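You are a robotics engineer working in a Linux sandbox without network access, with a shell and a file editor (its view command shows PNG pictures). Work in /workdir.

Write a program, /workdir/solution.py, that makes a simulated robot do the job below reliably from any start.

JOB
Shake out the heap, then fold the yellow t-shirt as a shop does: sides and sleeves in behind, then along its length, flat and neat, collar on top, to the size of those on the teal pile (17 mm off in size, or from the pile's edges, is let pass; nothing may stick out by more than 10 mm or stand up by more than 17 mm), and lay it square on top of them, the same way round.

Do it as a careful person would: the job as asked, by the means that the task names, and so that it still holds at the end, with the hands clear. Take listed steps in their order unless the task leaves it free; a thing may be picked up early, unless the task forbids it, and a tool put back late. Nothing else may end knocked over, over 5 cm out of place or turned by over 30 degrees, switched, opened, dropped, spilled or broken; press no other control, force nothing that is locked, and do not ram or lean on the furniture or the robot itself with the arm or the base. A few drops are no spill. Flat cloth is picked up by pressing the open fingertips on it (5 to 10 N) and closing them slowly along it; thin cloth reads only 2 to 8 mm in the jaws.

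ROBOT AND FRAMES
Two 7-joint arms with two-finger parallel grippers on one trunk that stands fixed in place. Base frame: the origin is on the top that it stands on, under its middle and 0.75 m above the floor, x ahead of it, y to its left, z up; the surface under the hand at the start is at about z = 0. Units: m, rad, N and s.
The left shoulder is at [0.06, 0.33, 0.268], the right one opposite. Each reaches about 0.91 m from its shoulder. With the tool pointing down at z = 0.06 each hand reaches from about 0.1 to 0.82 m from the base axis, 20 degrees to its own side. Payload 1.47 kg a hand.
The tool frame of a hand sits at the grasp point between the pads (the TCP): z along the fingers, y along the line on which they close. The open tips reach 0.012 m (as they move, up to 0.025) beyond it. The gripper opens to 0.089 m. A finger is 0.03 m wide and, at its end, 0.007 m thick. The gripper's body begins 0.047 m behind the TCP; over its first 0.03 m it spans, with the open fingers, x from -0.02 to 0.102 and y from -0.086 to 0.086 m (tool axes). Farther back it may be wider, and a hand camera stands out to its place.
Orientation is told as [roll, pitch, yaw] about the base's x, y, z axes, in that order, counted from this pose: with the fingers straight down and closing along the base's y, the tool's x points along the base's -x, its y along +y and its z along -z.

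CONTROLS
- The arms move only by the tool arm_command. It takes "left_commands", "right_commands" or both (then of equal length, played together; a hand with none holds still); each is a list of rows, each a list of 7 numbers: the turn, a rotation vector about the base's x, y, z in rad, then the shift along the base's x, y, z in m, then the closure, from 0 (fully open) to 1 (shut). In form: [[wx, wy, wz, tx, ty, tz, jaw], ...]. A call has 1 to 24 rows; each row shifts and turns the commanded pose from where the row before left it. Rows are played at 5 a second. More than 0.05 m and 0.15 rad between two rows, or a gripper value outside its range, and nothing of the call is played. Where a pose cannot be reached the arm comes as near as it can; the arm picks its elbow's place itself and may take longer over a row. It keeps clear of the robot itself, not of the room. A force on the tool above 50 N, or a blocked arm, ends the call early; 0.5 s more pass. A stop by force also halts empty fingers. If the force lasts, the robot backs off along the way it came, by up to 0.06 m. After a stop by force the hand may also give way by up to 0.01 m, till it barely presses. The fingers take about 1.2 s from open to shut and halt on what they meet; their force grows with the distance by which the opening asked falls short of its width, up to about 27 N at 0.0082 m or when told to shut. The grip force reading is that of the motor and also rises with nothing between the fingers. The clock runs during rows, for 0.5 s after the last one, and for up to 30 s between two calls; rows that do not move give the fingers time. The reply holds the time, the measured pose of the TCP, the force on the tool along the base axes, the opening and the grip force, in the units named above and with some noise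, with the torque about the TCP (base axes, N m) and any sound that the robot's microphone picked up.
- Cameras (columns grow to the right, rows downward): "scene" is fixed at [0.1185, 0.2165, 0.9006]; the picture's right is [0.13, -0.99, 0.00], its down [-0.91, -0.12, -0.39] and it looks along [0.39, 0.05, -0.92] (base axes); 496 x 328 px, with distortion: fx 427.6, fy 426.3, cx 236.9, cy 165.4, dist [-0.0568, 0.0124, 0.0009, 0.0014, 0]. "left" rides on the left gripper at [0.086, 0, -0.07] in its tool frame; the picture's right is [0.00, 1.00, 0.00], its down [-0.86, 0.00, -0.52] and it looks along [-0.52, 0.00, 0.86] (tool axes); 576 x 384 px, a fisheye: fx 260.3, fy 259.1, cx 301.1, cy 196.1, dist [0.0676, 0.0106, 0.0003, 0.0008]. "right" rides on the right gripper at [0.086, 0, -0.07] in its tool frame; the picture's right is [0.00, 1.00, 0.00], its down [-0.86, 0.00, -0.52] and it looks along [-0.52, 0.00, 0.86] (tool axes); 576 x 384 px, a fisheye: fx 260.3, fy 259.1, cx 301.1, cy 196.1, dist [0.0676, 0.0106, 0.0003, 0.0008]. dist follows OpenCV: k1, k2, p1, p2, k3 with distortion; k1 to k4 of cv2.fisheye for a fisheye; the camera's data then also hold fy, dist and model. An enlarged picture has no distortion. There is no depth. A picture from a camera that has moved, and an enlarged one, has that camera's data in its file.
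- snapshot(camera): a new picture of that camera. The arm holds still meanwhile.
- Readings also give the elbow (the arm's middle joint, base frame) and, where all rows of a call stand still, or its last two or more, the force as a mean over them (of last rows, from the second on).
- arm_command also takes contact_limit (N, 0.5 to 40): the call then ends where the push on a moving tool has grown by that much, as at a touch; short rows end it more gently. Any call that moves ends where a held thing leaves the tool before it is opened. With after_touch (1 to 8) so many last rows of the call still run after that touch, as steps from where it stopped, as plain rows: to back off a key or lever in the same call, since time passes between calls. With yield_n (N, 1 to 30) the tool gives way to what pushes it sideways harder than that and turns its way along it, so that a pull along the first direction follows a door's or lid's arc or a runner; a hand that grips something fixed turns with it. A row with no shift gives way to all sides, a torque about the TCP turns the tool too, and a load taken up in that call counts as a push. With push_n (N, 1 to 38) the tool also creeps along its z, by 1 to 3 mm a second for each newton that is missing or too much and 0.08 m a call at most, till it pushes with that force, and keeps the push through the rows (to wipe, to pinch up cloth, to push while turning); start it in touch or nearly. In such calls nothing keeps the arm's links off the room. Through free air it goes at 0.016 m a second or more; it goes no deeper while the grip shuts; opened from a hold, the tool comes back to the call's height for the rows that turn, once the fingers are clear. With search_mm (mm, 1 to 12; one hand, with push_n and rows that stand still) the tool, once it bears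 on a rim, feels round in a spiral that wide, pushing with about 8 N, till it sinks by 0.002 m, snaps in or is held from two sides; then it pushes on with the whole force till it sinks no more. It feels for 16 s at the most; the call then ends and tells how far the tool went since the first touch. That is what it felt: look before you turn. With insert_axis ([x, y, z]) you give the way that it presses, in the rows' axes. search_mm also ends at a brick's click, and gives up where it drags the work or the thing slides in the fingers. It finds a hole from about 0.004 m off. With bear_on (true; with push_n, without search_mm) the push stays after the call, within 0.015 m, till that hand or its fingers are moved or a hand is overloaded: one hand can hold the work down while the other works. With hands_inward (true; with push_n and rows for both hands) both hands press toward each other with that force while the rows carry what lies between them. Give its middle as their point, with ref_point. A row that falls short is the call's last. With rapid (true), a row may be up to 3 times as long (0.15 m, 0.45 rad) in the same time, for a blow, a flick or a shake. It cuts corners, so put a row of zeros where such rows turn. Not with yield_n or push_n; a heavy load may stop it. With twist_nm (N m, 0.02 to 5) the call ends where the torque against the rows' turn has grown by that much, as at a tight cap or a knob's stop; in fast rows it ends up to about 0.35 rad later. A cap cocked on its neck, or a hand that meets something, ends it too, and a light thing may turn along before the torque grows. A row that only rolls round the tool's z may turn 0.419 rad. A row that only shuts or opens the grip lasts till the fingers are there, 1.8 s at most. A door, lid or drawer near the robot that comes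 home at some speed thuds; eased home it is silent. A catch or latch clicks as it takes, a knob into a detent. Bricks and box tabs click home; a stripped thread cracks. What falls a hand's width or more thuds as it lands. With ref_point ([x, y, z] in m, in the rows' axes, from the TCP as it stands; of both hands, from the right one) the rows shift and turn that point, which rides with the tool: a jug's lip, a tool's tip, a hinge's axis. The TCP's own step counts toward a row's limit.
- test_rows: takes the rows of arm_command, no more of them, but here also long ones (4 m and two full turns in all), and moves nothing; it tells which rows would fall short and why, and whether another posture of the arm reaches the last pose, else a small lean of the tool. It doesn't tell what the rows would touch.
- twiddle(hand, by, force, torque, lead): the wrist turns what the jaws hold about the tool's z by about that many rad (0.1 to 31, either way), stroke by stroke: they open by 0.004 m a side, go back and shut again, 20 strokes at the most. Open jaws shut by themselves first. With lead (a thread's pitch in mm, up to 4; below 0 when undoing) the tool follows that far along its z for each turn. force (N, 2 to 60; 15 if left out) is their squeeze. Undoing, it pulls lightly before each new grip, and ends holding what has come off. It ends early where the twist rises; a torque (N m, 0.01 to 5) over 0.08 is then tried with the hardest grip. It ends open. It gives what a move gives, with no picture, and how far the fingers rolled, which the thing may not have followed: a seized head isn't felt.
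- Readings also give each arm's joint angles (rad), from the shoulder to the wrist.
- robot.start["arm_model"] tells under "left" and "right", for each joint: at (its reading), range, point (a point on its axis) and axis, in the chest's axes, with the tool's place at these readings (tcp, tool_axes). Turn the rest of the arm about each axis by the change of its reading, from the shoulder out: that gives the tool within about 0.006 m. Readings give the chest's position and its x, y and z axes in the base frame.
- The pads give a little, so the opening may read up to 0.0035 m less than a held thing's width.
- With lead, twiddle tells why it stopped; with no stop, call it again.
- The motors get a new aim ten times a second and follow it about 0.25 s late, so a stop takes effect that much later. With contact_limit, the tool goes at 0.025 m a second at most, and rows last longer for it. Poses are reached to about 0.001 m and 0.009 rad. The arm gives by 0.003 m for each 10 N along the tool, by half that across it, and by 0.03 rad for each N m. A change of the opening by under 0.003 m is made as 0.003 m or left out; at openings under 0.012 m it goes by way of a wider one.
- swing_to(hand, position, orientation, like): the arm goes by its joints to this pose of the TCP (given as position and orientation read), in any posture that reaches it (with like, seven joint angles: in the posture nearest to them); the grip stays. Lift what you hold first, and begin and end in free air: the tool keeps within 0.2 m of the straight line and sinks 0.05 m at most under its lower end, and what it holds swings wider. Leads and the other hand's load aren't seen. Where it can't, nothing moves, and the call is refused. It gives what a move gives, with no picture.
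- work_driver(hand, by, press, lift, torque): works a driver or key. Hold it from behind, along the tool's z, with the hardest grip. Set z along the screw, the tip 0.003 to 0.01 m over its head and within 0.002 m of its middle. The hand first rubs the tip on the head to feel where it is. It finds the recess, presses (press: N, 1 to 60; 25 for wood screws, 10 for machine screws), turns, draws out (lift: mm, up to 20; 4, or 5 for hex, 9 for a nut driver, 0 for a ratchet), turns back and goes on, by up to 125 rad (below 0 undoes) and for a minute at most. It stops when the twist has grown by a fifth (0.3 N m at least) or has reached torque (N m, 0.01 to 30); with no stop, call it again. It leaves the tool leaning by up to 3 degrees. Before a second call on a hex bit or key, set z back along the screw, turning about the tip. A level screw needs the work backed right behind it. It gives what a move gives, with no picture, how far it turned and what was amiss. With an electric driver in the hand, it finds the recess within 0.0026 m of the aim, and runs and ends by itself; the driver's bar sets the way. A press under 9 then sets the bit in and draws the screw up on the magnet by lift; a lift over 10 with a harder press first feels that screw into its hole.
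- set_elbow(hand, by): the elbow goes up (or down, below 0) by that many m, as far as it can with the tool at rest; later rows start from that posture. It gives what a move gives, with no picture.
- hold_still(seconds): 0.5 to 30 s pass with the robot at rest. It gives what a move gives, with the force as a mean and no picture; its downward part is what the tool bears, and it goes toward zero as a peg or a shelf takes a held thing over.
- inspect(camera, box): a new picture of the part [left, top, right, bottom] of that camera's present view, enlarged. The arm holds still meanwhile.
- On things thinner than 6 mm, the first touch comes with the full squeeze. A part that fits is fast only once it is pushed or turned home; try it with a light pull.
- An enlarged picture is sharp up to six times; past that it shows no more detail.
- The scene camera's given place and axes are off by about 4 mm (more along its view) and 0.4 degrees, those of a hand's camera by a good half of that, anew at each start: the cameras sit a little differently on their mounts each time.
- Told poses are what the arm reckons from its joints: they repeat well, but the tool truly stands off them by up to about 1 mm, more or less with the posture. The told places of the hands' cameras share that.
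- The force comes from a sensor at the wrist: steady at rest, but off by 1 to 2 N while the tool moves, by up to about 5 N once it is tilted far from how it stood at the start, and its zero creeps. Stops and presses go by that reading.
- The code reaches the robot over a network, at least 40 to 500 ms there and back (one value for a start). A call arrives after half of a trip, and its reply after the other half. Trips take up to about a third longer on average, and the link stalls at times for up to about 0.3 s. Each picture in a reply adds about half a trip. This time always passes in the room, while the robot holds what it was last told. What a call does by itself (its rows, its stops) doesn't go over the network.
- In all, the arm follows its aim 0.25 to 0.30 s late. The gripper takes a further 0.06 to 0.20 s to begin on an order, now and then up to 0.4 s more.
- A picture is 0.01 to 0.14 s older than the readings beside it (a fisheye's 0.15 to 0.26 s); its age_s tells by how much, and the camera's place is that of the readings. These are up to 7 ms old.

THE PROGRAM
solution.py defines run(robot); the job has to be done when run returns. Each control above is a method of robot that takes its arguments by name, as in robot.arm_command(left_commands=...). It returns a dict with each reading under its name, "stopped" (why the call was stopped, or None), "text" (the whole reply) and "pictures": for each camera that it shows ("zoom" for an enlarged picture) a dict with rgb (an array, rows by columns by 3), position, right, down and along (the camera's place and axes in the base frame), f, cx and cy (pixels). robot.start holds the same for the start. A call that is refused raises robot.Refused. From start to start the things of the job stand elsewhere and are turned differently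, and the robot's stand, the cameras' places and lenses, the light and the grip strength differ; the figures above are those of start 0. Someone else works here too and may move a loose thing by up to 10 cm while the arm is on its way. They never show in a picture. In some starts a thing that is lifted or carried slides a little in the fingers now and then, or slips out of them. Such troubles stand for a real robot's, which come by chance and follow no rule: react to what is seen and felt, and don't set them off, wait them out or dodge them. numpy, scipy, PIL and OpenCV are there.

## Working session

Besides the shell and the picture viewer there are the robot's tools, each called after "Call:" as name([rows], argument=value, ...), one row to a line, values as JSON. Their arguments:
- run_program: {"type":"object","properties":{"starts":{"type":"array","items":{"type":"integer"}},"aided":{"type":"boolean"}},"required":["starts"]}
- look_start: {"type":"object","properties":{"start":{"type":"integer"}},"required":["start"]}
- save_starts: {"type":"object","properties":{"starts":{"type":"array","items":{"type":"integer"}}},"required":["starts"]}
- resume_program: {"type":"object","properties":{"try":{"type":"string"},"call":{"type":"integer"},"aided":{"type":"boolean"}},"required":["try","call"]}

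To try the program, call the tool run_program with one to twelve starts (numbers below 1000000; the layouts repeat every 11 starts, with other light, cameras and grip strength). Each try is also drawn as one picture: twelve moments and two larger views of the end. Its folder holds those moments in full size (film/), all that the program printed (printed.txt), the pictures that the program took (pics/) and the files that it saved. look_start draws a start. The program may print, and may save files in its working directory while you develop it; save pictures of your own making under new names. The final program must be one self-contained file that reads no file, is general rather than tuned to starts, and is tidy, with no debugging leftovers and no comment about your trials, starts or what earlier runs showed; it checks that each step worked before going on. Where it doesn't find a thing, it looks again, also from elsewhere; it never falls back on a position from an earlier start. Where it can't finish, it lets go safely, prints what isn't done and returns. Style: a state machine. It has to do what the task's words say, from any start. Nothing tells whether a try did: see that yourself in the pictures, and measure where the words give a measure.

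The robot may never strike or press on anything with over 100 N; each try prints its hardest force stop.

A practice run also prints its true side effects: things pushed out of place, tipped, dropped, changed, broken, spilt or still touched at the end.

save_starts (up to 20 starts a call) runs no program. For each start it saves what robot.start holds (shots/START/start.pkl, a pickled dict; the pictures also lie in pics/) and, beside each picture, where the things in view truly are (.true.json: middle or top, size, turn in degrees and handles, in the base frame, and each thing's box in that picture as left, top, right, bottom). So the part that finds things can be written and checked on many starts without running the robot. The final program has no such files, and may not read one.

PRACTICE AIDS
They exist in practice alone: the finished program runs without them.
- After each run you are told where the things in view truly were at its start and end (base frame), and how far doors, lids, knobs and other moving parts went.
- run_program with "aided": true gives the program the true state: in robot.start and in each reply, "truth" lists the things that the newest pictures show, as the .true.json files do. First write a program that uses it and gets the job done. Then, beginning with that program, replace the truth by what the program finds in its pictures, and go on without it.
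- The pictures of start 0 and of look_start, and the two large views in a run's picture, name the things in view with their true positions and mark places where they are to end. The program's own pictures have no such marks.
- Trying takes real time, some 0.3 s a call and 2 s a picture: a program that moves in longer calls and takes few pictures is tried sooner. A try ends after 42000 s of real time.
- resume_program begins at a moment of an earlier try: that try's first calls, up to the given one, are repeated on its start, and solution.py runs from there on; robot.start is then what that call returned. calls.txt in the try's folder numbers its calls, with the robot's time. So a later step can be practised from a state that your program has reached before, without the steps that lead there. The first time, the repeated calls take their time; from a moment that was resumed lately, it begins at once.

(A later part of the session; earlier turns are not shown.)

```bash
cd /workdir; cat dev/parts/0_head.py dev/parts/2_move.py
```

```text
"""Shake out a heaped t-shirt, fold it as a shop does and lay it on the pile.

The shirt stays face up throughout, and its own weight makes the folds:

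    FIND_PILE    measure the teal pile
    SHAKE_OUT    take the heap by its two farthest corners, stretch, shake and lay it down
    LAY_FLAT     hang it by the hem corners and lay it out with the collar away from the robot
    FOLD_SIDES   hang it by one fold line and lay it out and back, so both sides end up behind
    FOLD_LENGTH  hang the strip by its middle and lay it down with the collar on top
    PLACE        carry the packet by its collar end and lay it on the pile
    INSPECT      measure the result against the pile
    UNFOLD       hang a badly folded shirt by its neck and shake it open, to begin anew

Every state looks at the shirt first, and goes back to an earlier state if the step before it
has not worked.
"""
from contextlib import suppress
from dataclasses import dataclass, replace
from enum import Enum

import cv2
import numpy as np
from scipy.spatial.transform import Rotation

HANDS = ('left', 'right')
SIDES = (('left', 1), ('right', -1))
SHOULDER = {'left': np.array([0.06, 0.33, 0.268]), 'right': np.array([0.06, -0.33, 0.268])}
TABLE = (-0.04, 0.74, -0.70, 0.47)  # the part of the top that is searched: x from, to, y from, to
WALL = 0.69                         # the arms stay short of this x, and under the shelf above it
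TIP = 0.025                         # from the TCP to the shut fingertips
OPEN = 0.089


class Mishap(Exception):
    """A step has not gone as planned; the shirt has to be looked at anew."""


# ---------------------------------------------------------------- plane geometry

def norm(v):
    return np.linalg.norm(v, axis=-1)


def unit(v):
    return np.asarray(v, float) / (norm(v) + 1e-12)


def left_of(v):
    return np.array([-v[1], v[0]])


def angle(v):
    return float(np.arctan2(v[1], v[0]))


def heading(a):
    return np.array([np.cos(a), np.sin(a)])


def wrap(a, about=0.0, period=2 * np.pi):
    return about + (a - about + period / 2) % period - period / 2


@dataclass
class Axes:
    """A frame on the table; its coordinates are (along, to the left)."""
    origin: np.ndarray
    up: np.ndarray

    def local(self, points):
        return (points - self.origin) @ np.c_[self.up, left_of(self.up)]

    def point(self, along, across=0.0):
        return self.origin + along * self.up + across * left_of(self.up)


# ---------------------------------------------------------------- hand poses
# A pose is a vector: the shut fingertips' x, y, z, the yaw, the lean of the fingers from straight
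# down (x and y part, in rad) and the opening. At yaw 0 the jaws close along y.

XY, XYZ, Z, YAW, LEAN, TURNS, GAP = slice(2), slice(3), 2, 3, slice(4, 6), slice(3, 6), 6
DOWN = np.diag([-1.0, 1.0, -1.0])
WAITING = {'left': (0.47, 0.20), 'right': (0.46, -0.42)}   # where the hands wait between steps
AT_EASE = (0.3, 0.0)                                       # the swivels of the left and right elbow
# Balls round the gripper, its camera and the wrist: x, y, z from the fingertips, and the radius.
BALLS = np.array([[0, 0.068, -0.085, 0.02], [0, -0.068, -0.085, 0.02], [0.084, 0, -0.095, 0.022],
                  [0, 0, -0.11, 0.042], [0, 0, -0.17, 0.045], [0, 0, -0.23, 0.045],
                  [0, 0, -0.29, 0.048]])


def pose(xy, z, yaw, lean=(0.0, 0.0), gap=0.0):
    return np.array([xy[0], xy[1], z, yaw, lean[0], lean[1], gap], float)


def alter(base, z=None, yaw=None, lean=None, gap=None, shift=(0, 0, 0)):
    new = base.copy()
    for index, value in ((Z, z), (YAW, yaw), (LEAN, lean), (GAP, gap)):
        if value is not None:
            new[index] = value
    new[XYZ] += shift
    return new


def frames(yaw, leans):
    """The tool's axes, as columns, for one lean or for many."""
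    tilt = Rotation.from_rotvec(np.asarray(leans) @ [[0, -1, 0], [1, 0, 0]])
    return (tilt * Rotation.from_rotvec([0, 0, yaw])).as_matrix() @ DOWN


def frame(at):
    return frames(at[YAW], at[LEAN])


def tool_axes(reply, hand):
    return Rotation.from_euler('xyz', reply[hand + '_orientation']).as_matrix() @ DOWN


def azimuth(hand, xy):
    return angle(xy - SHOULDER[hand][XY])


def camera_pose(xy, z, yaw):
    """The pose that puts the hand's camera there, with its free sight centred straight down."""
    at = pose((0, 0), 0, yaw, -0.26 * heading(yaw), OPEN)
    return alter(at, shift=[*xy, z] - frame(at) @ [0.086, 0, -0.07 - TIP])


def balls(hand, at, leans):
    """The middles and radii of the balls round the hand; the last one is the forearm's end."""
    axes = frames(at[YAW], leans)
    fingers = axes[:, :, 2]
    wrist = at[XYZ] - 0.272 * fingers
    home = SHOULDER[hand] - wrist
    home -= fingers * np.sum(home * fingers, 1)[:, None]
    forearm = wrist + 0.076 * home / (norm(home)[:, None] + 1e-9)
    middles = at[XYZ] + np.einsum('nij,kj->nki', axes, BALLS[:, :3])
    return np.concatenate([middles, forearm[:, None]], 1), np.r_[BALLS[:, 3], 0.05]


def strain(hand, at, leans, other=None):
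    """For each lean, by how far the hand intrudes on the room or lies out of the arm's reach."""
    def outside(*parts):
        return np.hypot(*(np.maximum(part, 0) for part in parts))

    middles, radii = balls(hand, at, leans)
    x, y, z = np.moveaxis(middles, -1, 0)
    pole = np.array([-0.02, 0.0])
    room = [WALL - 0.012 - x, z - 0.008, outside(WALL - 0.24 - x, 0.58 - z) - 0.02,
            norm(middles[..., XY] - pole) - 0.035, outside(np.hypot(x, y) - 0.05, z - 0.09) - 0.01]
    room += [outside(norm(middles[..., XY] - s[XY]), z - 0.28) - 0.08 for s in SHOULDER.values()]
    if other is not None:
        others, sizes = balls(HANDS[hand == 'left'], other, other[None, LEAN])
        room.append((norm(middles[:, :, None] - others[0]) - sizes).min(-1) - 0.015)
    arm, pole = middles[:, -1] - SHOULDER[hand], pole - SHOULDER[hand][XY]
    share = np.clip(arm[:, XY] @ pole / norm(arm[:, XY]) ** 2, 0, 1)
    excess = [(radii - np.min(room, 0)).max(1), norm(arm) - 0.625, 0.2 - norm(arm),
              0.085 - norm(pole - share[:, None] * arm[:, XY])]
    return np.maximum(excess, 0).sum(0)


def cleared(hand, at, axis=None, other=None, stiffness=3.0):
    """The pose, leaned as little as clears the room; a lean across the axis costs more."""
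    bearing = azimuth(hand, at[XY] - 0.2 * frame(at)[XY, 2])
    at = alter(at, yaw=np.clip(at[YAW], bearing - 5.8, bearing - 0.45))
    if strain(hand, at, at[None, LEAN], other)[0] == 0:
        return at
    axis = heading(bearing) if axis is None else axis
    best = np.zeros(2)
    for step, count in ((0.12, 11), (0.025, 5)):
        tries = best + step * (np.argwhere(np.ones((2 * count + 1,) * 2)) - count)
        leans = at[LEAN] + tries @ [axis, left_of(axis)]
        cost = (200 * strain(hand, at, leans, other) + tries ** 2 @ [1, stiffness]
                + 10 * (norm(leans) > 1.5))
        best, lean = tries[cost.argmin()], leans[cost.argmin()]
    return alter(at, lean=lean)


def joints_for(start, hand, tcp, axes, guess):
    """Joint angles near a guess that reach a tool pose, the third joint staying as guessed."""
    model = start['arm_model'][hand]
    angles, free = np.array(guess, float), [0, 1, 3, 4, 5, 6]
    for _ in range(25):
        turn, shift, lines = np.eye(3), np.array(start['chest position']), []
        for change, point, axis in zip(angles - model['at'], model['point'], model['axis']):
            lines.append((turn @ point + shift, turn @ axis))
            step = Rotation.from_rotvec(change * unit(axis)).as_matrix()
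            turn, shift = turn @ step, shift + turn @ (point - step @ point)
        now = turn @ model['tcp'] + shift
        error = np.r_[tcp - now, Rotation.from_matrix(axes @ model['tool_axes'] @ turn.T).as_rotvec()]
        rates = np.array([np.r_[np.cross(axis, now - point), axis] for point, axis in lines])[free]
        angles[free] += np.clip(np.linalg.solve(rates @ rates.T + 1e-4 * np.eye(6), rates @ error),
                                -0.3, 0.3)
    return angles


def both_cleared(poses, axis, stiffness):
    left = cleared('left', poses['left'], axis, None, stiffness)
    right = cleared('right', poses['right'], axis, left, stiffness)
    return {'left': cleared('left', left, axis, right, stiffness), 'right': right}


# ---------------------------------------------------------------- the arms

class Arms:
    """Moves both hands along straight legs between poses, and pinches cloth with them."""
    LEAST_HOLD = 0.001

    def __init__(self, robot):
        self.robot, self.reply = robot, robot.start
        self.at = {}
        for hand, sign in SIDES:
            near = sign * self.reply[hand + '_joint angles'][6] - np.pi
            near += azimuth(hand, np.array(self.reply[hand + '_position'][:2]))
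            self.at[hand] = self.measured(hand, pose((0, 0), 0, near, gap=self.gap(hand)))

    @property
    def time(self):
        return self.reply['time']

    def gap(self, hand):
        return self.reply[hand + '_finger_gap']

    def measured(self, hand, like):
        axes = tool_axes(self.reply, hand)
        tip = self.reply[hand + '_position'] + TIP * axes[:, 2]
        lean = unit(axes[XY, 2]) * np.arccos(np.clip(-axes[2, 2], -1, 1))
        yaw = -angle(frames(0, lean).T @ axes[:, 0])
        return pose(tip, tip[Z], wrap(yaw, like[YAW]), lean, like[GAP])

    def rest(self):
        self.reply = self.robot.hold_still(seconds=0.5)

    def view(self, camera):
        return View({**self.reply, 'pictures': self.robot.snapshot(camera=camera)['pictures']}, camera)

    def _track(self, legs, stride, turn):
        """Poses of both hands, one pair a row; a leg may ask for a least number of 'rows'."""
        track = [self.at]
        for leg in legs:
            start = track[-1]
            change = {hand: leg.get(hand, start[hand]) - start[hand] for hand in HANDS}
            rows = max(max((norm(d[XYZ]) + TIP * norm(d[LEAN])) / stride,
                           max(norm(d[TURNS]), abs(d[YAW]) + 0.5 * norm(d[LEAN])) / turn)
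                       for d in change.values())
            rows = int(np.ceil(max(rows, leg.get('rows', 1))))
            track += [{hand: start[hand] + change[hand] * row / rows for hand in HANDS}
                      for row in range(1, rows + 1)]
        return track[1:]

    def _play(self, track, hands, options):
        commands = {}
        for hand in hands:
            poses = [self.at[hand]] + [row[hand] for row in track]
            axes = [frame(at) for at in poses]
            tcp = [at[XYZ] - TIP * r[:, 2] for at, r in zip(poses, axes)]
            commands[hand + '_commands'] = [
                np.r_[Rotation.from_matrix(axes[k] @ axes[k - 1].T).as_rotvec(), tcp[k] - tcp[k - 1],
                      np.clip(1 - poses[k][GAP] / OPEN, 0, 1)].tolist() for k in range(1, len(poses))]
        try:
            self.reply = self.robot.arm_command(**commands, **options)
        except self.robot.Refused as refusal:
            raise Mishap(f'a move was refused: {refusal}') from None

    def move(self, *legs, stride=0.045, contact_limit=None):
        """Follow the legs. With a contact limit, end at a touch and tell whether there was one."""
        rapid = stride > 0.045
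        options = {'rapid': True} if rapid else {}
        if contact_limit:
            options['contact_limit'] = contact_limit
        hands = [hand for hand in HANDS if any(hand in leg for leg in legs)]
        todo = self._track(legs, stride, 0.33 if rapid else 0.135)
        for row in todo:
            for hand in hands:
                at = row[hand]
                if at[Z] > 0.02 and strain(hand, at, at[None, LEAN])[0] > 0.008:
                    row[hand] = cleared(hand, at)
        setbacks = 0
        while todo:
            todo = self._track(todo, *((0.14, 0.42) if rapid else (0.0485, 0.145)))
            part, todo = todo[:24], todo[24:]
            self._play(part, hands, options)
            now = {hand: self.measured(hand, part[-1][hand]) for hand in HANDS}
            misses = [max(norm((row[h] - now[h])[XYZ]) + 0.1 * norm((row[h] - now[h])[TURNS])
                          for h in hands) for row in part]
            stopped = self.reply['stopped']
            if not stopped and misses[-1] < 0.014:
                self.at = part[-1]
                continue
            self.at = {**self.at, **{hand: now[hand] for hand in hands}}
            if stopped and contact_limit and 'left the tool' not in stopped:
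                return True
            setbacks += 1
            if stopped or setbacks > 3:
                raise Mishap(stopped or 'an arm cannot reach its way')
            todo = part[min(int(np.argmin(misses)) + 1, len(part) - 1):] + todo
        return False

    def travel(self, poses, stride=0.09):
        """Go through free air, rising clear of the cloth first."""
        risen = {hand: alter(at, z=max(at[Z], 0.11)) for hand, at in self.at.items()}
        self.move(risen, poses, stride=stride)

    def unwind(self, hand, swivel):
        """Set the elbow anew, by small swings that leave the tool in its place."""
        at, axes = self.at[hand], frame(self.at[hand])
        tcp = at[XYZ] - TIP * axes[:, 2]
        angles = np.array(self.reply[hand + '_joint angles'])
        steps = int(abs(swivel - angles[2]) / 0.42 + 0.7)
        try:
            for third in np.linspace(angles[2], swivel, steps + 1)[1:]:
                angles[[0, 2]] += (third - angles[2]) * np.array([-1, 1])
                angles = joints_for(self.robot.start, hand, tcp, axes, angles)
                self.reply = self.robot.swing_to(
                    hand=hand, position=tcp.tolist(), like=angles.tolist(),
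                    orientation=Rotation.from_matrix(axes @ DOWN).as_euler('xyz').tolist())
                if self.reply['stopped']:
                    raise Mishap(self.reply['stopped'])
        except self.robot.Refused:
            pass
        finally:
            self.at = {**self.at, hand: self.measured(hand, at)}

    def park(self, swivels=AT_EASE):
        self.travel({hand: cleared(hand, pose(WAITING[hand], 0.17, at[YAW], gap=OPEN))
                     for hand, at in self.at.items()})
        for hand, swivel in zip(HANDS, swivels):
            self.unwind(hand, swivel)

    def pinch(self, grips):
        """Set the open fingertips on the cloth and shut them along it."""
        def closing(at, row, share):
            # The fingers swing forward as they shut, so the hand rises to keep the press even.
            spread = at[GAP] * min(1.0, share + 0.2) / 2 - 0.009
            rise = 0.008 * norm(at[LEAN]) - 0.055 + np.sqrt(0.055 ** 2 - spread ** 2)
            return alter(at, yaw=at[YAW] + 0.01 * (row % 2), gap=share * at[GAP], shift=(0, 0, rise))

        shares = (1, 1, 0.8, 0.6, 0.4, 0.2, 0, 0, 0)
        legs = [{hand: closing(at, row, share) for hand, at in grips.items()}
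                for row, share in enumerate(shares)]
        self.move({hand: alter(at, shift=(0, 0, 0.025)) for hand, at in grips.items()},
                  {**legs[0], 'rows': 2}, *legs[1:])
        if any(self.gap(hand) < self.LEAST_HOLD for hand in grips):
            raise Mishap('a pinch has missed the cloth')

    def shut_hands(self):
        return {hand: at for hand, at in self.at.items() if at[GAP] < OPEN - 0.001}

    def set_down(self):
        """Bring down cloth that hangs from a hand, drawing it out over the free part of the table."""
        if any(at[Z] > 0.15 for at in self.shut_hands().values()):
            middle = (self.at['left'] + self.at['right']) / 2
            shift = np.r_[[0.5, -0.22] - middle[XY], 0]
            lowered = {hand: alter(at, z=0.07, lean=at[LEAN] - middle[LEAN], shift=shift)
                       for hand, at in self.at.items()}
            self.move(both_cleared(lowered, heading(0), 3.0))

    def release(self, forward=np.zeros(2)):
        """Open a little and draw the fingers back along themselves."""
        opened = {hand: alter(at, gap=max(at[GAP], 0.025)) for hand, at in self.shut_hands().items()}
        if not opened:
            return
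        legs = [{hand: alter(at, yaw=at[YAW] + 0.01 * (row % 2)) for hand, at in opened.items()}
                for row in range(1, 5)]
        if norm(forward):
            legs = [{hand: alter(at, gap=2 * norm(forward) * k, shift=np.r_[forward * k * (k > 0.5), 0.001 * row])
                     for hand, at in opened.items()} for row, k in enumerate((0.3, 0.45, 0.6, 0.8, 1, 1, 1), 1)]
            legs = [{hand: alter(at, yaw=at[YAW] + 0.01 * (row % 2)) for hand, at in leg.items()} for row, leg in enumerate(legs, 1)]
            opened = legs[-1]
        back = {hand: alter(at, shift=[0, 0, 0.01] - 0.05 * frame(at)[:, 2])
                for hand, at in opened.items()}
        self.move(*legs, {**back, 'rows': 3})


class Hold:
    """Cloth that both hands have pinched, carried by the line between them.

    The line runs along the top of the pinched ridge, which lies `depth` inside the jaws."""

    def __init__(self, arms, grips, depth=0.0, splay=0.0):
        self.arms, self.grips, self.depth, self.splay = arms, grips, depth, splay
        across = grips['left'][XY] - grips['right'][XY]
        self.half = norm(across) / 2
        self.start = Axes(grips['right'][XY] + across / 2, -left_of(unit(across)))
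        self.line = None

    def _poses(self, line):
        x, y, bearing, z, lean, slant = line
        axes = Axes(np.array([x, y]), heading(bearing))
        poses = {hand: pose(axes.point(0, sign * self.half), z + sign * slant,
                            self.grips[hand][YAW] + bearing - angle(self.start.up),
                            lean * axes.up - sign * self.splay * left_of(axes.up))
                 for hand, sign in SIDES}
        poses = both_cleared(poses, axes.up, 1.5 if self.splay else 3.0)
        return {hand: alter(at, shift=self.depth * frame(at)[:, 2]) for hand, at in poses.items()}

    def carry(self, *stops, stride=0.045):
        """Go from stop to stop: axes, the place along them, the height, the fingers' lean along
        them and, if any, by how much the left hand is higher than the middle."""
        legs = []
        if self.line is None:
            legs.append({hand: alter(at, gap=0, shift=(0, 0, 0.035)) for hand, at in self.grips.items()})
            self.line = np.r_[self.start.origin, angle(self.start.up),
                              self.grips['left'][Z] + 0.035 + self.depth, 0, 0]
        for axes, along, z, lean, *slant in stops:
            line = np.r_[axes.point(along), wrap(angle(axes.up), self.line[2]), z, lean, slant or 0]
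            parts = int(abs(line[2] - self.line[2]) / 0.38) + 1
            legs += [self._poses(way) for way in np.linspace(self.line, line, parts + 1)[1:]]
            self.line = line
        self.arms.move(*legs, stride=stride)
        if any(self.arms.gap(hand) < Arms.LEAST_HOLD / 2 for hand in HANDS):
            raise Mishap('the cloth has slipped out of a hand')

    def tauten(self, most, ease):
        """Part the hands until the cloth pulls, and ease it again."""
        at = self.arms.at
        across = np.r_[unit(at['left'][XY] - at['right'][XY]), 0]
        self.arms.move({hand: alter(at[hand], shift=sign * most * across) for hand, sign in SIDES},
                       contact_limit=3.0)
        self.half += sum(sign * (self.arms.at[hand] - at[hand])[XYZ] @ across
                         for hand, sign in SIDES) / 2 - ease
```

```bash
cd /workdir; cat dev/parts/3_job.py; cat dev/m4.py
```

```text
# ---------------------------------------------------------------- the steps

PRESS_Z = 0.0005   # fingertips at this height press on flat cloth with 5 to 10 N
SPLAY = 0.16       # hands that pinch close together lean apart by this much
# The lines at which the hands let go of the shirt, clear of the pile and within both arms' reach.
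SHAKEN = Axes(np.array([0.62, -0.27]), heading(0.0))
SPREAD = Axes(np.array([0.245, -0.29]), heading(0.2))
STRIP = Axes(np.array([0.41, -0.035]), heading(-0.52))
T = dict(open=0.008, a_less=0.0, hem_less=0.002, short=0.0, peel=1, turn4=0.3, gap5=0.045, in5=0.03, z5=0.14,
         lean5=0.2, drop5=0.012, half6=0.058, in6=0.004, gap6=0.036)


def ridge(gap):
    """How deep in the jaws the top of a ridge lies that was pinched up from this opening."""
    return gap / 2 - 0.004


def crosswise(axes, half, z, gap, splay=0.0, cameras=-1):
    """Grips on both sides of the axes' origin whose jaws close along the axes.

    Both cameras stand out to the left (1) or to the right (-1)."""
    yaw = wrap(angle(axes.up)) + (0.5 * cameras - 1) * np.pi
    grips = {hand: pose(axes.point(0, sign * half), z, yaw, -sign * splay * left_of(axes.up), gap)
             for hand, sign in SIDES}
    return both_cleared(grips, left_of(axes.up), 100)


def lengthwise(left, right, gap):
    """Grips on a line whose jaws close across it."""
    line = unit(left - right)
    grips = {'left': pose(left, PRESS_Z, angle(line) - 2 * np.pi, gap=gap),
             'right': pose(right, PRESS_Z, angle(line) - np.pi, gap=gap)}
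    return both_cleared(grips, line, 100)


def tip_grips(left, right):
    """Grips just inside two opposite tips of a heap, each given as x, y and the height under it."""
    across = unit((left - right)[XY])
    jaws = heading(angle(across) + 0.25)
    lean = 0.4 * left_of(jaws) * np.sign(left_of(jaws) @ (right - SHOULDER['right'])[XY])
    left = pose(left[XY] - 0.012 * across, left[Z] + PRESS_Z, angle(across) - np.pi, gap=0.042)
    right = pose(right[XY] + 0.012 * across, right[Z] + PRESS_Z, angle(jaws) - 1.5 * np.pi, lean, 0.05)
    return {'left': cleared('left', left, across, None, 100),
            'right': cleared('right', right, left_of(jaws), None, 100)}


def shake(hold, *stop):
    axes, along, z, lean = stop
    hold.carry(*((axes, along + sway, z, lean) for sway in (0.03, -0.03, 0.03, -0.03)), stride=0.07)


def shake_out(hold, goal):
    """Stretch the heap between the hands, shake it and lay it down moving away from the robot."""
    start = hold.start
    halfway = Axes((start.origin + [0.38, 0.0]) / 2, heading(angle(start.up) / 2))
    aloft = (Axes(np.array([0.37, np.clip(start.origin[1], -0.2, 0.03)]), goal.up), 0, 0.39, 0.3)
    hold.half = max(min(hold.half - 0.02, 0.2), 0.09)
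    hold.carry((start, 0, 0.1, 0.1), (halfway, 0, 0.26, 0.2), aloft)
    hold.tauten(0.29 - hold.half, 0.008)
    hold.carry(aloft, (goal, -0.29, 0.41, 0.2))
    shake(hold, goal, -0.29, 0.41, 0.2)
    hold.carry((goal, -0.32, 0.34, 0.1), (goal, -0.27, 0.29, 0.15), (goal, -0.12, 0.12, 0.2),
               (goal, -0.01, 0.025, 0.25), (goal, 0, 0.012, 0.3))


def lay_flat(hold, goal):
    """Hang the shirt by its hem and lay it down, collar first, moving towards the robot."""
    hold.carry((goal, 0.22, 0.25, 0.6), (goal, 0.33, 0.42, 1.15), (goal, 0.39, 0.445, 1.35),
               *[(goal, 0.4, 0.445, 1.35)] * 3)
    hold.carry((goal, 0.385, 0.41, 1.3), (goal, 0.33, 0.35, 1.1), (goal, 0.2, 0.215, 0.7),
               (goal, 0.06, 0.07, 0.4), (goal, 0.015, 0.022, 0.3), (goal, 0, 0.009, 0.3))


def fold_sides(hold, goal, top_width, hem_width):
    """Hang the shirt by one fold line; lay the far side down, then the front back over it."""
    def askew(along, by):
        return Axes(goal.point(along), heading(angle(goal.up) - by / hold.half)), 0

    reach = (top_width + hem_width) / 2 + 0.005
    slant, turn = (top_width - hem_width) / 2, reach - 0.025
    hold.carry((goal, 0.02, 0.2, 0.2), (goal, 0, 0.37, 0.4), *[(goal, 0, 0.38, 0.4)] * 2)
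    hold.tauten(0.025, 0.005)
    hold.carry(*((*askew(2 * reach - z, 2 * slant), z, 0.3) for z in (0.355, 0.27)),
               (*askew(2 * reach - turn, slant), turn, 0.3, slant),
               (goal, reach - 0.033, reach - 0.043, 0.35, slant),
               (goal, 0.44 * reach, 0.55 * reach, 0.5, slant / 2), (goal, 0.02, 0.045, 0.6),
               (goal, 0, 0.012 + 0.82 * hold.depth, 0.6))


def fold_length(hold, turn):
    """Raise the strip's middle and draw it over the hem, which rolls under; the collar end stays low."""
    start = hold.start
    hold.half += 0.005
    way = [[(0.06, 0.12), (0.13, 0.18), (0.09, 0.2), (0.02, 0.185), (-0.08, 0.14), (-0.15, 0.07), (-0.19, 0.039)],
           [(0.05, 0.08), (0.125, 0.125), (0.03, 0.12), (-0.08, 0.125), (-0.15, 0.155), (-0.21, 0.09), (-0.24, 0.039)],
           [(0.06, 0.09), (0.15, 0.155), (0.04, 0.155), (-0.06, 0.16), (-0.12, 0.165), (-0.19, 0.085), (-0.22, 0.039)]][T['peel']]
    pivot = start.point(way[-1][0] + 0.2)
    end = Axes(pivot, heading(angle(start.up) + turn))
    stops = [(start, along, z, 0.3) for along, z in way[:4]]
    stops += [(end, along - way[-1][0] - 0.2, z, lean) for (along, z), lean in zip(way[4:], (0.3, 0.45, 0.5))]
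    hold.carry(*stops)
    return Axes(end.point(-0.1), end.up)


def place(hold, goal, top):
    """Raise the packet's edge and draw the packet sideways onto a pile of this height."""
    start, high = hold.start, T['z5']
    first, last = start.point(-0.02), goal.point(0.16)
    turn = wrap(angle(goal.up) - angle(start.up))
    pull = norm(last - first) / 3
    bends = first, first - pull * start.up, last + pull * goal.up, last
    curve = [Axes(np.array([(1 - t) ** 3, 3 * t * (1 - t) ** 2, 3 * t * t * (1 - t), t ** 3]) @ bends,
                  heading(angle(start.up) + t * turn)) for t in np.linspace(0, 1, 5)]
    hold.carry(*((axes, 0, high, 0.2) for axes in curve), (goal, 0.09, high, 0.1),
               (goal, 0.03, top + 0.055, T['lean5']), (goal, 0, top + T['drop5'] + hold.depth, T['lean5']))


def unfold(hold, goal):
    """Hang a folded shirt by its neck, shake it open and lay it down moving away from the robot."""
    start = hold.start
    halfway = Axes(np.array([0.35, -0.12]), unit(start.up + goal.up))
    hold.carry((start, -0.05, 0.18, 0.1), (halfway, 0, 0.4, 0.4), (goal, 0.11, 0.47, 0.8))
    shake(hold, goal, 0.11, 0.47, 0.8)
    shake(hold, goal, 0.11, 0.47, 0.8)
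    hold.carry((goal, 0.03, 0.43, 0.5), (goal, 0.06, 0.38, 0.4), (goal, 0.27, 0.15, 0.3),
               (goal, 0.39, 0.03, 0.3), (goal, 0.4, 0.015, 0.3))


class J(Dev):
    def may_restart(s): return False
    def before(s,tag):
        if s.arms.time>400: raise Stop('time')
def run(robot):
    i=(which(robot)-100)%12
    T.update(peel=[1,2,1,0][i%4],**[dict(gap5=0.045,in5=0.03),dict(gap5=0.055,in5=0.042),dict(gap5=0.036,in5=0.024)][i%3])
    T.update(z5=[0.14,0.11][i//6],lean5=[0.3,0.0][i//2%2])
    log('variant',i,T); go(J(Spy(robot)))
```

```bash
cd /workdir; cat dev/parts/4_run.py
```

```text
# ---------------------------------------------------------------- the state machine

State = Enum('State', 'FIND_PILE SHAKE_OUT LAY_FLAT FOLD_SIDES FOLD_LENGTH PLACE INSPECT UNFOLD DONE')
# The elbows' swivels, left and right, from which the arms keep apart through each state.
SWIVELS = {State.SHAKE_OUT: (-0.9, -0.3), State.LAY_FLAT: (-0.2, -0.75), State.FOLD_SIDES: (0.1, -0.3),
           State.FOLD_LENGTH: (0.15, 0.0), State.PLACE: (0.3, -0.3), State.UNFOLD: (-0.4, 0.0)}
LOOKOUTS = (('left', (0.3, 0.2)), ('right', (0.35, -0.3)), ('left', (0.4, 0.0)), ('right', (0.3, -0.55)),
            ('left', (0.4, 0.35)))
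OFF_LIMIT, STICK_OUT_LIMIT, STAND_UP_LIMIT = 0.017, 0.010, 0.017
LAST_RESTART = 750   # s; after this the shirt is no longer unfolded to begin anew
LAST_STEP = 1250     # s; after this no step is begun
MOST_MISHAPS = 12


@dataclass
class Sight:
    """The shirt as last seen, and the middle of its print if that shows."""
    views: list
    shirt: Patch
    chest: np.ndarray


class Job:
    """Each state is a method that looks, acts and returns the next state."""

    def __init__(self, robot):
        self.arms = Arms(robot)
        self.first_views = [View(robot.start, hand) for hand in HANDS]
        self.lies = None      # axes about in the shirt's middle, towards its collar
        self.sight = None     # valid until the shirt is touched
        self.doubted = None   # where the shirt lay when it last seemed to have been moved
        self.pile, self.pile_top = None, 0.0
        self.state, self.faults = State.FIND_PILE, []

    def run(self):
        steps = {State.FIND_PILE: self.find_pile, State.SHAKE_OUT: self.shake_out,
                 State.LAY_FLAT: self.lay_flat, State.FOLD_SIDES: self.fold_sides,
                 State.FOLD_LENGTH: self.fold_length, State.PLACE: self.place,
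                 State.INSPECT: self.inspect, State.UNFOLD: self.unfold}
        mishaps = 0
        while self.state is not State.DONE:
            if mishaps > MOST_MISHAPS or self.arms.time > LAST_STEP:
                self.faults = [f'the shirt is not folded and on the pile; it got as far as {self.state.name}']
                break
            try:
                self.state = steps[self.state]()
            except Mishap as mishap:
                print(f'{self.state.name}: {mishap}')
                mishaps += 1
                self.let_go()
        self.let_go()
        print('Not done: ' + '; '.join(self.faults) if self.faults else 'The shirt lies folded on the pile.')

    def let_go(self):
        """Lay down what the hands hold, and take them out of the way."""
        self.sight = None
        for move in (self.arms.set_down, self.arms.release, self.arms.park):
            with suppress(Mishap):
                move()

    def may_restart(self):
        return self.arms.time < LAST_RESTART

    # ------------------------------------------------------------ looking

    def take_views(self, hand, spots, z, yaw):
        views = []
        for spot in spots:
            self.arms.travel({hand: cleared(hand, camera_pose(spot, z, yaw))})
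            self.arms.rest()
            views.append(self.arms.view(hand))
        if len(views) > 1:
            level(views)
        return views

    def views_wide(self, y):
        y = np.clip(y, -0.42, 0.25)
        hand = 'left' if y > -0.1 else 'right'
        return self.take_views(hand, [(0.37, y + k) for k in (0.15, 0, -0.15)], 0.43, -1.5 * np.pi)

    def views_close(self, axes, span, base=0.0):
        spots = [axes.point(k * span) for k in (-1, 0, 1)]
        return self.take_views('left', spots, base + 0.305, angle(axes.up) - 1.5 * np.pi)

    def search(self, colour):
        """About where the cloth of this colour lies, looking from one place after another."""
        def largest(views):
            patches = [find_patch([view], Grid(*TABLE, 0.004), 0.02, colour) for view in views]
            return max(filter(None, patches), key=lambda patch: patch.area, default=None)

        patch = largest(self.first_views)
        for hand, spot in LOOKOUTS:
            if patch and patch.area > 0.012:
                return patch.centre
            self.first_views = []
            self.arms.park()
            patch = largest(self.take_views(hand, [spot], 0.4, -1.5 * np.pi))
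        raise Mishap('nothing of that colour is in sight')

    def behold(self, views, z):
        shirt = find_patch(views, Grid(*TABLE), z, yellowness)
        return shirt and Sight(views, shirt, find_print(views, shirt, z))

    def look(self, z=0.004, span=None):
        """The whole shirt: from close by if a span is given, else or failing that from higher up."""
        for attempt in range(4):
            self.arms.park(SWIVELS.get(self.state, AT_EASE))
            if self.sight is None:
                base = self.ground(self.lies.origin)
                if span and attempt < 2 and self.lies.origin[1] > -0.3:
                    views = self.views_close(self.lies, span, base)
                else:
                    views = self.views_wide(self.lies.origin[1])
                self.sight = self.behold(views, base + z)
            seen, self.sight = self.sight, None
            self.lies = Axes(seen.shirt.centre if seen else self.search(yellowness), self.lies.up)
            if seen and seen.shirt.whole:
                self.sight = seen
                return seen
        raise Mishap('the shirt cannot be seen in full')

    def measure_pile(self, near):
        for _ in range(4):
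            self.arms.park()
            views = self.views_close(near, 0.06, 0.04)
            grid = Grid.around(near.origin, 0.24, 0.0015)
            patch = find_patch(views, grid, 0.03, tealness, 0.02)
            if patch is None:
                near = Axes(self.search(tealness), near.up)
                continue
            middle = Grid.around(patch.centre, 0.06, 0.0015)
            top = float(np.median(heights(views, middle, 0, 0.12)))
            pile = fit_pile(find_patch(views, grid, top - 0.01, tealness, 0.01))
            if patch.whole and norm(pile.axes.origin - near.origin) < 0.03 and pile.axes.up @ near.up > 0.7:
                # A folded shirt's rounded edges and soft top reach a little beyond what is measured.
                self.pile = replace(pile, length=pile.length + 0.006, width=pile.width + 0.006)
                self.pile_top = top + 0.005
                return
            near = pile.axes
        raise Mishap('the pile cannot be measured')

    def beyond_pile(self, points):
        """How far points lie outside the pile's edges; below zero inside them."""
        return (np.abs(self.pile.axes.local(points)) - self.pile.size / 2).max(-1)

    def ground(self, point):
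        return self.pile_top if self.beyond_pile(point) < 0 else 0.0

    def clear_of_pile(self, line):
        """A line to let go at, shifted to the right if the pile is in the way."""
        shift = np.clip(self.pile.axes.origin[1] - 0.03, -0.1, 0)
        return Axes(line.origin + [0, shift], line.up)

    # ------------------------------------------------------------ taking hold

    def has_moved(self, grips):
        """Whether the cloth round the hovering hands differs from the last sight of it."""
        shirt = self.sight.shirt
        if self.doubted is not None and norm(shirt.centre - self.doubted) < 0.005:
            return False
        outer, inner = cv2.dilate(shirt.mask, disc(7)) > 0, cv2.erode(shirt.mask, disc(7)) > 0
        for hand, at in grips.items():
            score, seen = fuse([self.arms.view(hand)], shirt.grid, at[Z] + 0.004, yellowness)
            wrong = shirt.grid.points(seen & np.where(score > 0, ~outer, inner))
            if np.sum(norm(wrong - at[XY]) < 0.045) * shirt.grid.cell ** 2 > 0.0004:
                self.doubted = shirt.centre
                return True
        return False

    def take(self, grips, **hold):
        self.first_views = []
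        self.arms.travel({hand: alter(at, shift=(0, 0, 0.11)) for hand, at in grips.items()}, 0.08)
        if self.has_moved(grips):
            raise Mishap('the shirt has been moved')
        self.sight = None
        self.arms.pinch(grips)
        return Hold(self.arms, grips, **hold)

    def tips(self, sight):
        """Two tips to stretch the shirt by: the sleeves' ends if they can be told, else the farthest."""
        outline = sight.shirt.outline
        outline = outline[np.abs(self.beyond_pile(outline)) > 0.025]
        if len(outline) < 20:
            raise Mishap('the shirt has no edge that can be pinched')
        hem = find_hem(sight.shirt, sight.chest)
        tips = sleeve_ends(outline, hem) if hem else diameter(outline)
        tips = tips if (tips[0] - tips[1]) @ heading(0.8) > 0 else tips[::-1]
        return [np.r_[tip, self.ground(tip)] for tip in tips]

    # ------------------------------------------------------------ the states

    def find_pile(self):
        self.arms.move({hand: alter(at, z=0.24, shift=(-0.02, 0, 0)) for hand, at in self.arms.at.items()})
        self.measure_pile(Axes(self.search(tealness), heading(0)))
        self.lies = Axes(self.search(yellowness), heading(0))
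        return State.SHAKE_OUT

    def shake_out(self):
        sight = self.look(span=0.07 if self.first_views else None)
        goal = self.clear_of_pile(SHAKEN)
        hold = self.take(tip_grips(*self.tips(sight)))
        self.lies = Axes(goal.point(-0.15), goal.up)
        shake_out(hold, goal)
        self.arms.release()
        return State.LAY_FLAT

    def lay_flat(self):
        sight = self.look()
        hem = find_hem(sight.shirt, sight.chest)
        goal = self.clear_of_pile(SPREAD)
        if hem is None or hem.axes.up @ goal.up < -0.2:
            return State.SHAKE_OUT
        line = Axes(hem.axes.point(0.013), hem.axes.up)
        hold = self.take(crosswise(line, hem.width / 2 - 0.018, PRESS_Z, 0.042))
        self.lies = Axes(goal.point(0.2), goal.up)
        lay_flat(hold, goal)
        self.arms.release()
        return State.FOLD_SIDES

    def fold_sides(self):
        sight = self.look()
        spread = fit_spread(sight.shirt, sight.chest)
        if spread is None:
            return State.SHAKE_OUT
        if spread.axes.up @ SPREAD.up < 0.85:
            return State.LAY_FLAT
        # The strip is made narrow, since its folds roll outwards each time that it hangs.
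        width, gap = self.pile.width - T['open'], 0.04
        at_top, at_hem = width / 2 - T['a_less'], width / 2 - T['hem_less']
        shoulder = spread.axes.point(spread.ends([at_top])[0, 1] - 0.017, at_top)
        hem = spread.axes.point(spread.ends([at_hem])[0, 0] + 0.014, at_hem)
        goal = self.clear_of_pile(STRIP)
        hold = self.take(lengthwise(shoulder, hem, gap), depth=ridge(gap))
        self.lies = Axes(goal.point(width / 2), left_of(goal.up))
        fold_sides(hold, goal, width + 0.008, width - 0.002)
        self.arms.release()
        return State.FOLD_LENGTH

    def fold_length(self):
        sight = self.look(0.008, span=0.135)
        strip = fit_box(sight.shirt, self.lies.up)
        if not is_strip(strip, sight.chest, self.pile) and self.may_restart():
            return State.UNFOLD if strip.fill > 0.75 else State.SHAKE_OUT
        panel, gap = self.pile.length - T['short'] - 0.004, 0.064
        line, width = strip.across(strip.length / 2 - panel)
        grips = crosswise(line, width / 2 - 0.016, PRESS_Z + 0.003, gap, SPLAY)
        hold = self.take(grips, depth=ridge(gap), splay=SPLAY)
        self.lies = fold_length(hold, np.clip(angle(self.pile.axes.up) + 0.7 - angle(line.up), -T['turn4'], 0))
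        self.arms.release()
        return State.PLACE

    def place(self):
        if self.beyond_pile(self.lies.origin) < 0.05:
            return State.INSPECT
        self.measure_pile(self.pile.axes)
        sight = self.look(0.015, span=0.06)
        packet = fit_box(sight.shirt, self.lies.up)
        if not is_packet(packet, sight.chest, self.pile) and self.may_restart():
            return State.UNFOLD if packet.fill > 0.75 else State.SHAKE_OUT
        places = np.array([-0.08, 0.055])
        gap = T['gap5']
        near, far = np.c_[places, crossings(packet.outline, places)[:, 1] - T['in5'] + gap / 2]
        line, goal = (Axes(axes.point(*(near + far) / 2), -left_of(unit(axes.point(*far) - axes.point(*near))))
                      for axes in (packet.axes, self.pile.axes))
        grips = crosswise(line, norm(far - near) / 2, PRESS_Z, gap, SPLAY, cameras=1)
        hold = self.take(grips, depth=T['in5'] / 2, splay=0.2)
        self.lies = self.pile.axes
        place(hold, goal, self.pile_top)
        self.arms.release()
        return State.INSPECT

    def inspect(self):
        sight = self.look(0.012, span=0.06)
        if self.beyond_pile(self.lies.origin) >= 0.05:
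            return State.PLACE
        self.faults = find_faults(sight, self.pile, self.pile_top)
        if not self.faults or not self.may_restart():
            return State.DONE
        print('INSPECT: ' + '; '.join(self.faults))
        return State.UNFOLD

    def unfold(self):
        sight = self.look(0.012, span=0.09)
        box = fit_box(sight.shirt, self.lies.up)
        line = box.shoulders(T['in6'], T['half6'])
        grips = crosswise(line, T['half6'], self.ground(box.axes.origin) + PRESS_Z, T['gap6'], 0.2)
        goal = self.clear_of_pile(SPREAD)
        hold = self.take(grips, depth=ridge(T['gap6']), splay=0.25)
        self.lies = Axes(goal.point(0.2), goal.up)
        unfold(hold, goal)
        self.arms.release()
        return State.LAY_FLAT


def is_strip(box, chest, pile):
    return (chest is not None and box.axes.local(chest)[0] > 0 and box.fill > 0.8
            and np.all(np.abs(box.size - pile.size * [2, 1]) < [0.06, 0.03]))


def is_packet(box, chest, pile):
    return (chest is not None and box.axes.local(chest)[0] < 0 and box.fill > 0.78
            and np.all(np.abs(box.size - pile.size) < [0.02, 0.035]))


def find_faults(sight, pile, pile_top):
    """In what the shirt on the pile misses the job's measures."""
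    box = fit_box(sight.shirt, pile.axes.up)
    outline = pile.axes.local(sight.shirt.outline)
    teal = find_patch(sight.views, sight.shirt.grid, pile_top - 0.015, tealness, 0.0005)
    measures = (
        ('its size is off', np.abs(box.size - pile.size).max(), OFF_LIMIT),
        ("it is off the pile's edges", np.abs(np.abs([outline.min(0), outline.max(0)]) - pile.size / 2).max(),
         OFF_LIMIT),
        ('the pile has been moved', (np.abs(pile.axes.local(teal.outline)) - pile.size / 2).max() if teal else 0,
         OFF_LIMIT),
        ('a part sticks out', box.stick_out(), STICK_OUT_LIMIT),
        ('a part stands up', stand_up(sight.views, sight.shirt, pile_top), STAND_UP_LIMIT))
    log('MEASURES', [round(1000 * float(m[1])) for m in measures])
    faults = [f'{what} by {1000 * value:.0f} mm' for what, value, limit in measures if value > limit]
    if sight.chest is None or box.axes.local(sight.chest)[0] > 0:
        faults.append('its front does not lie on top the right way round')
    return faults


def run(robot):
    Job(robot).run()
```

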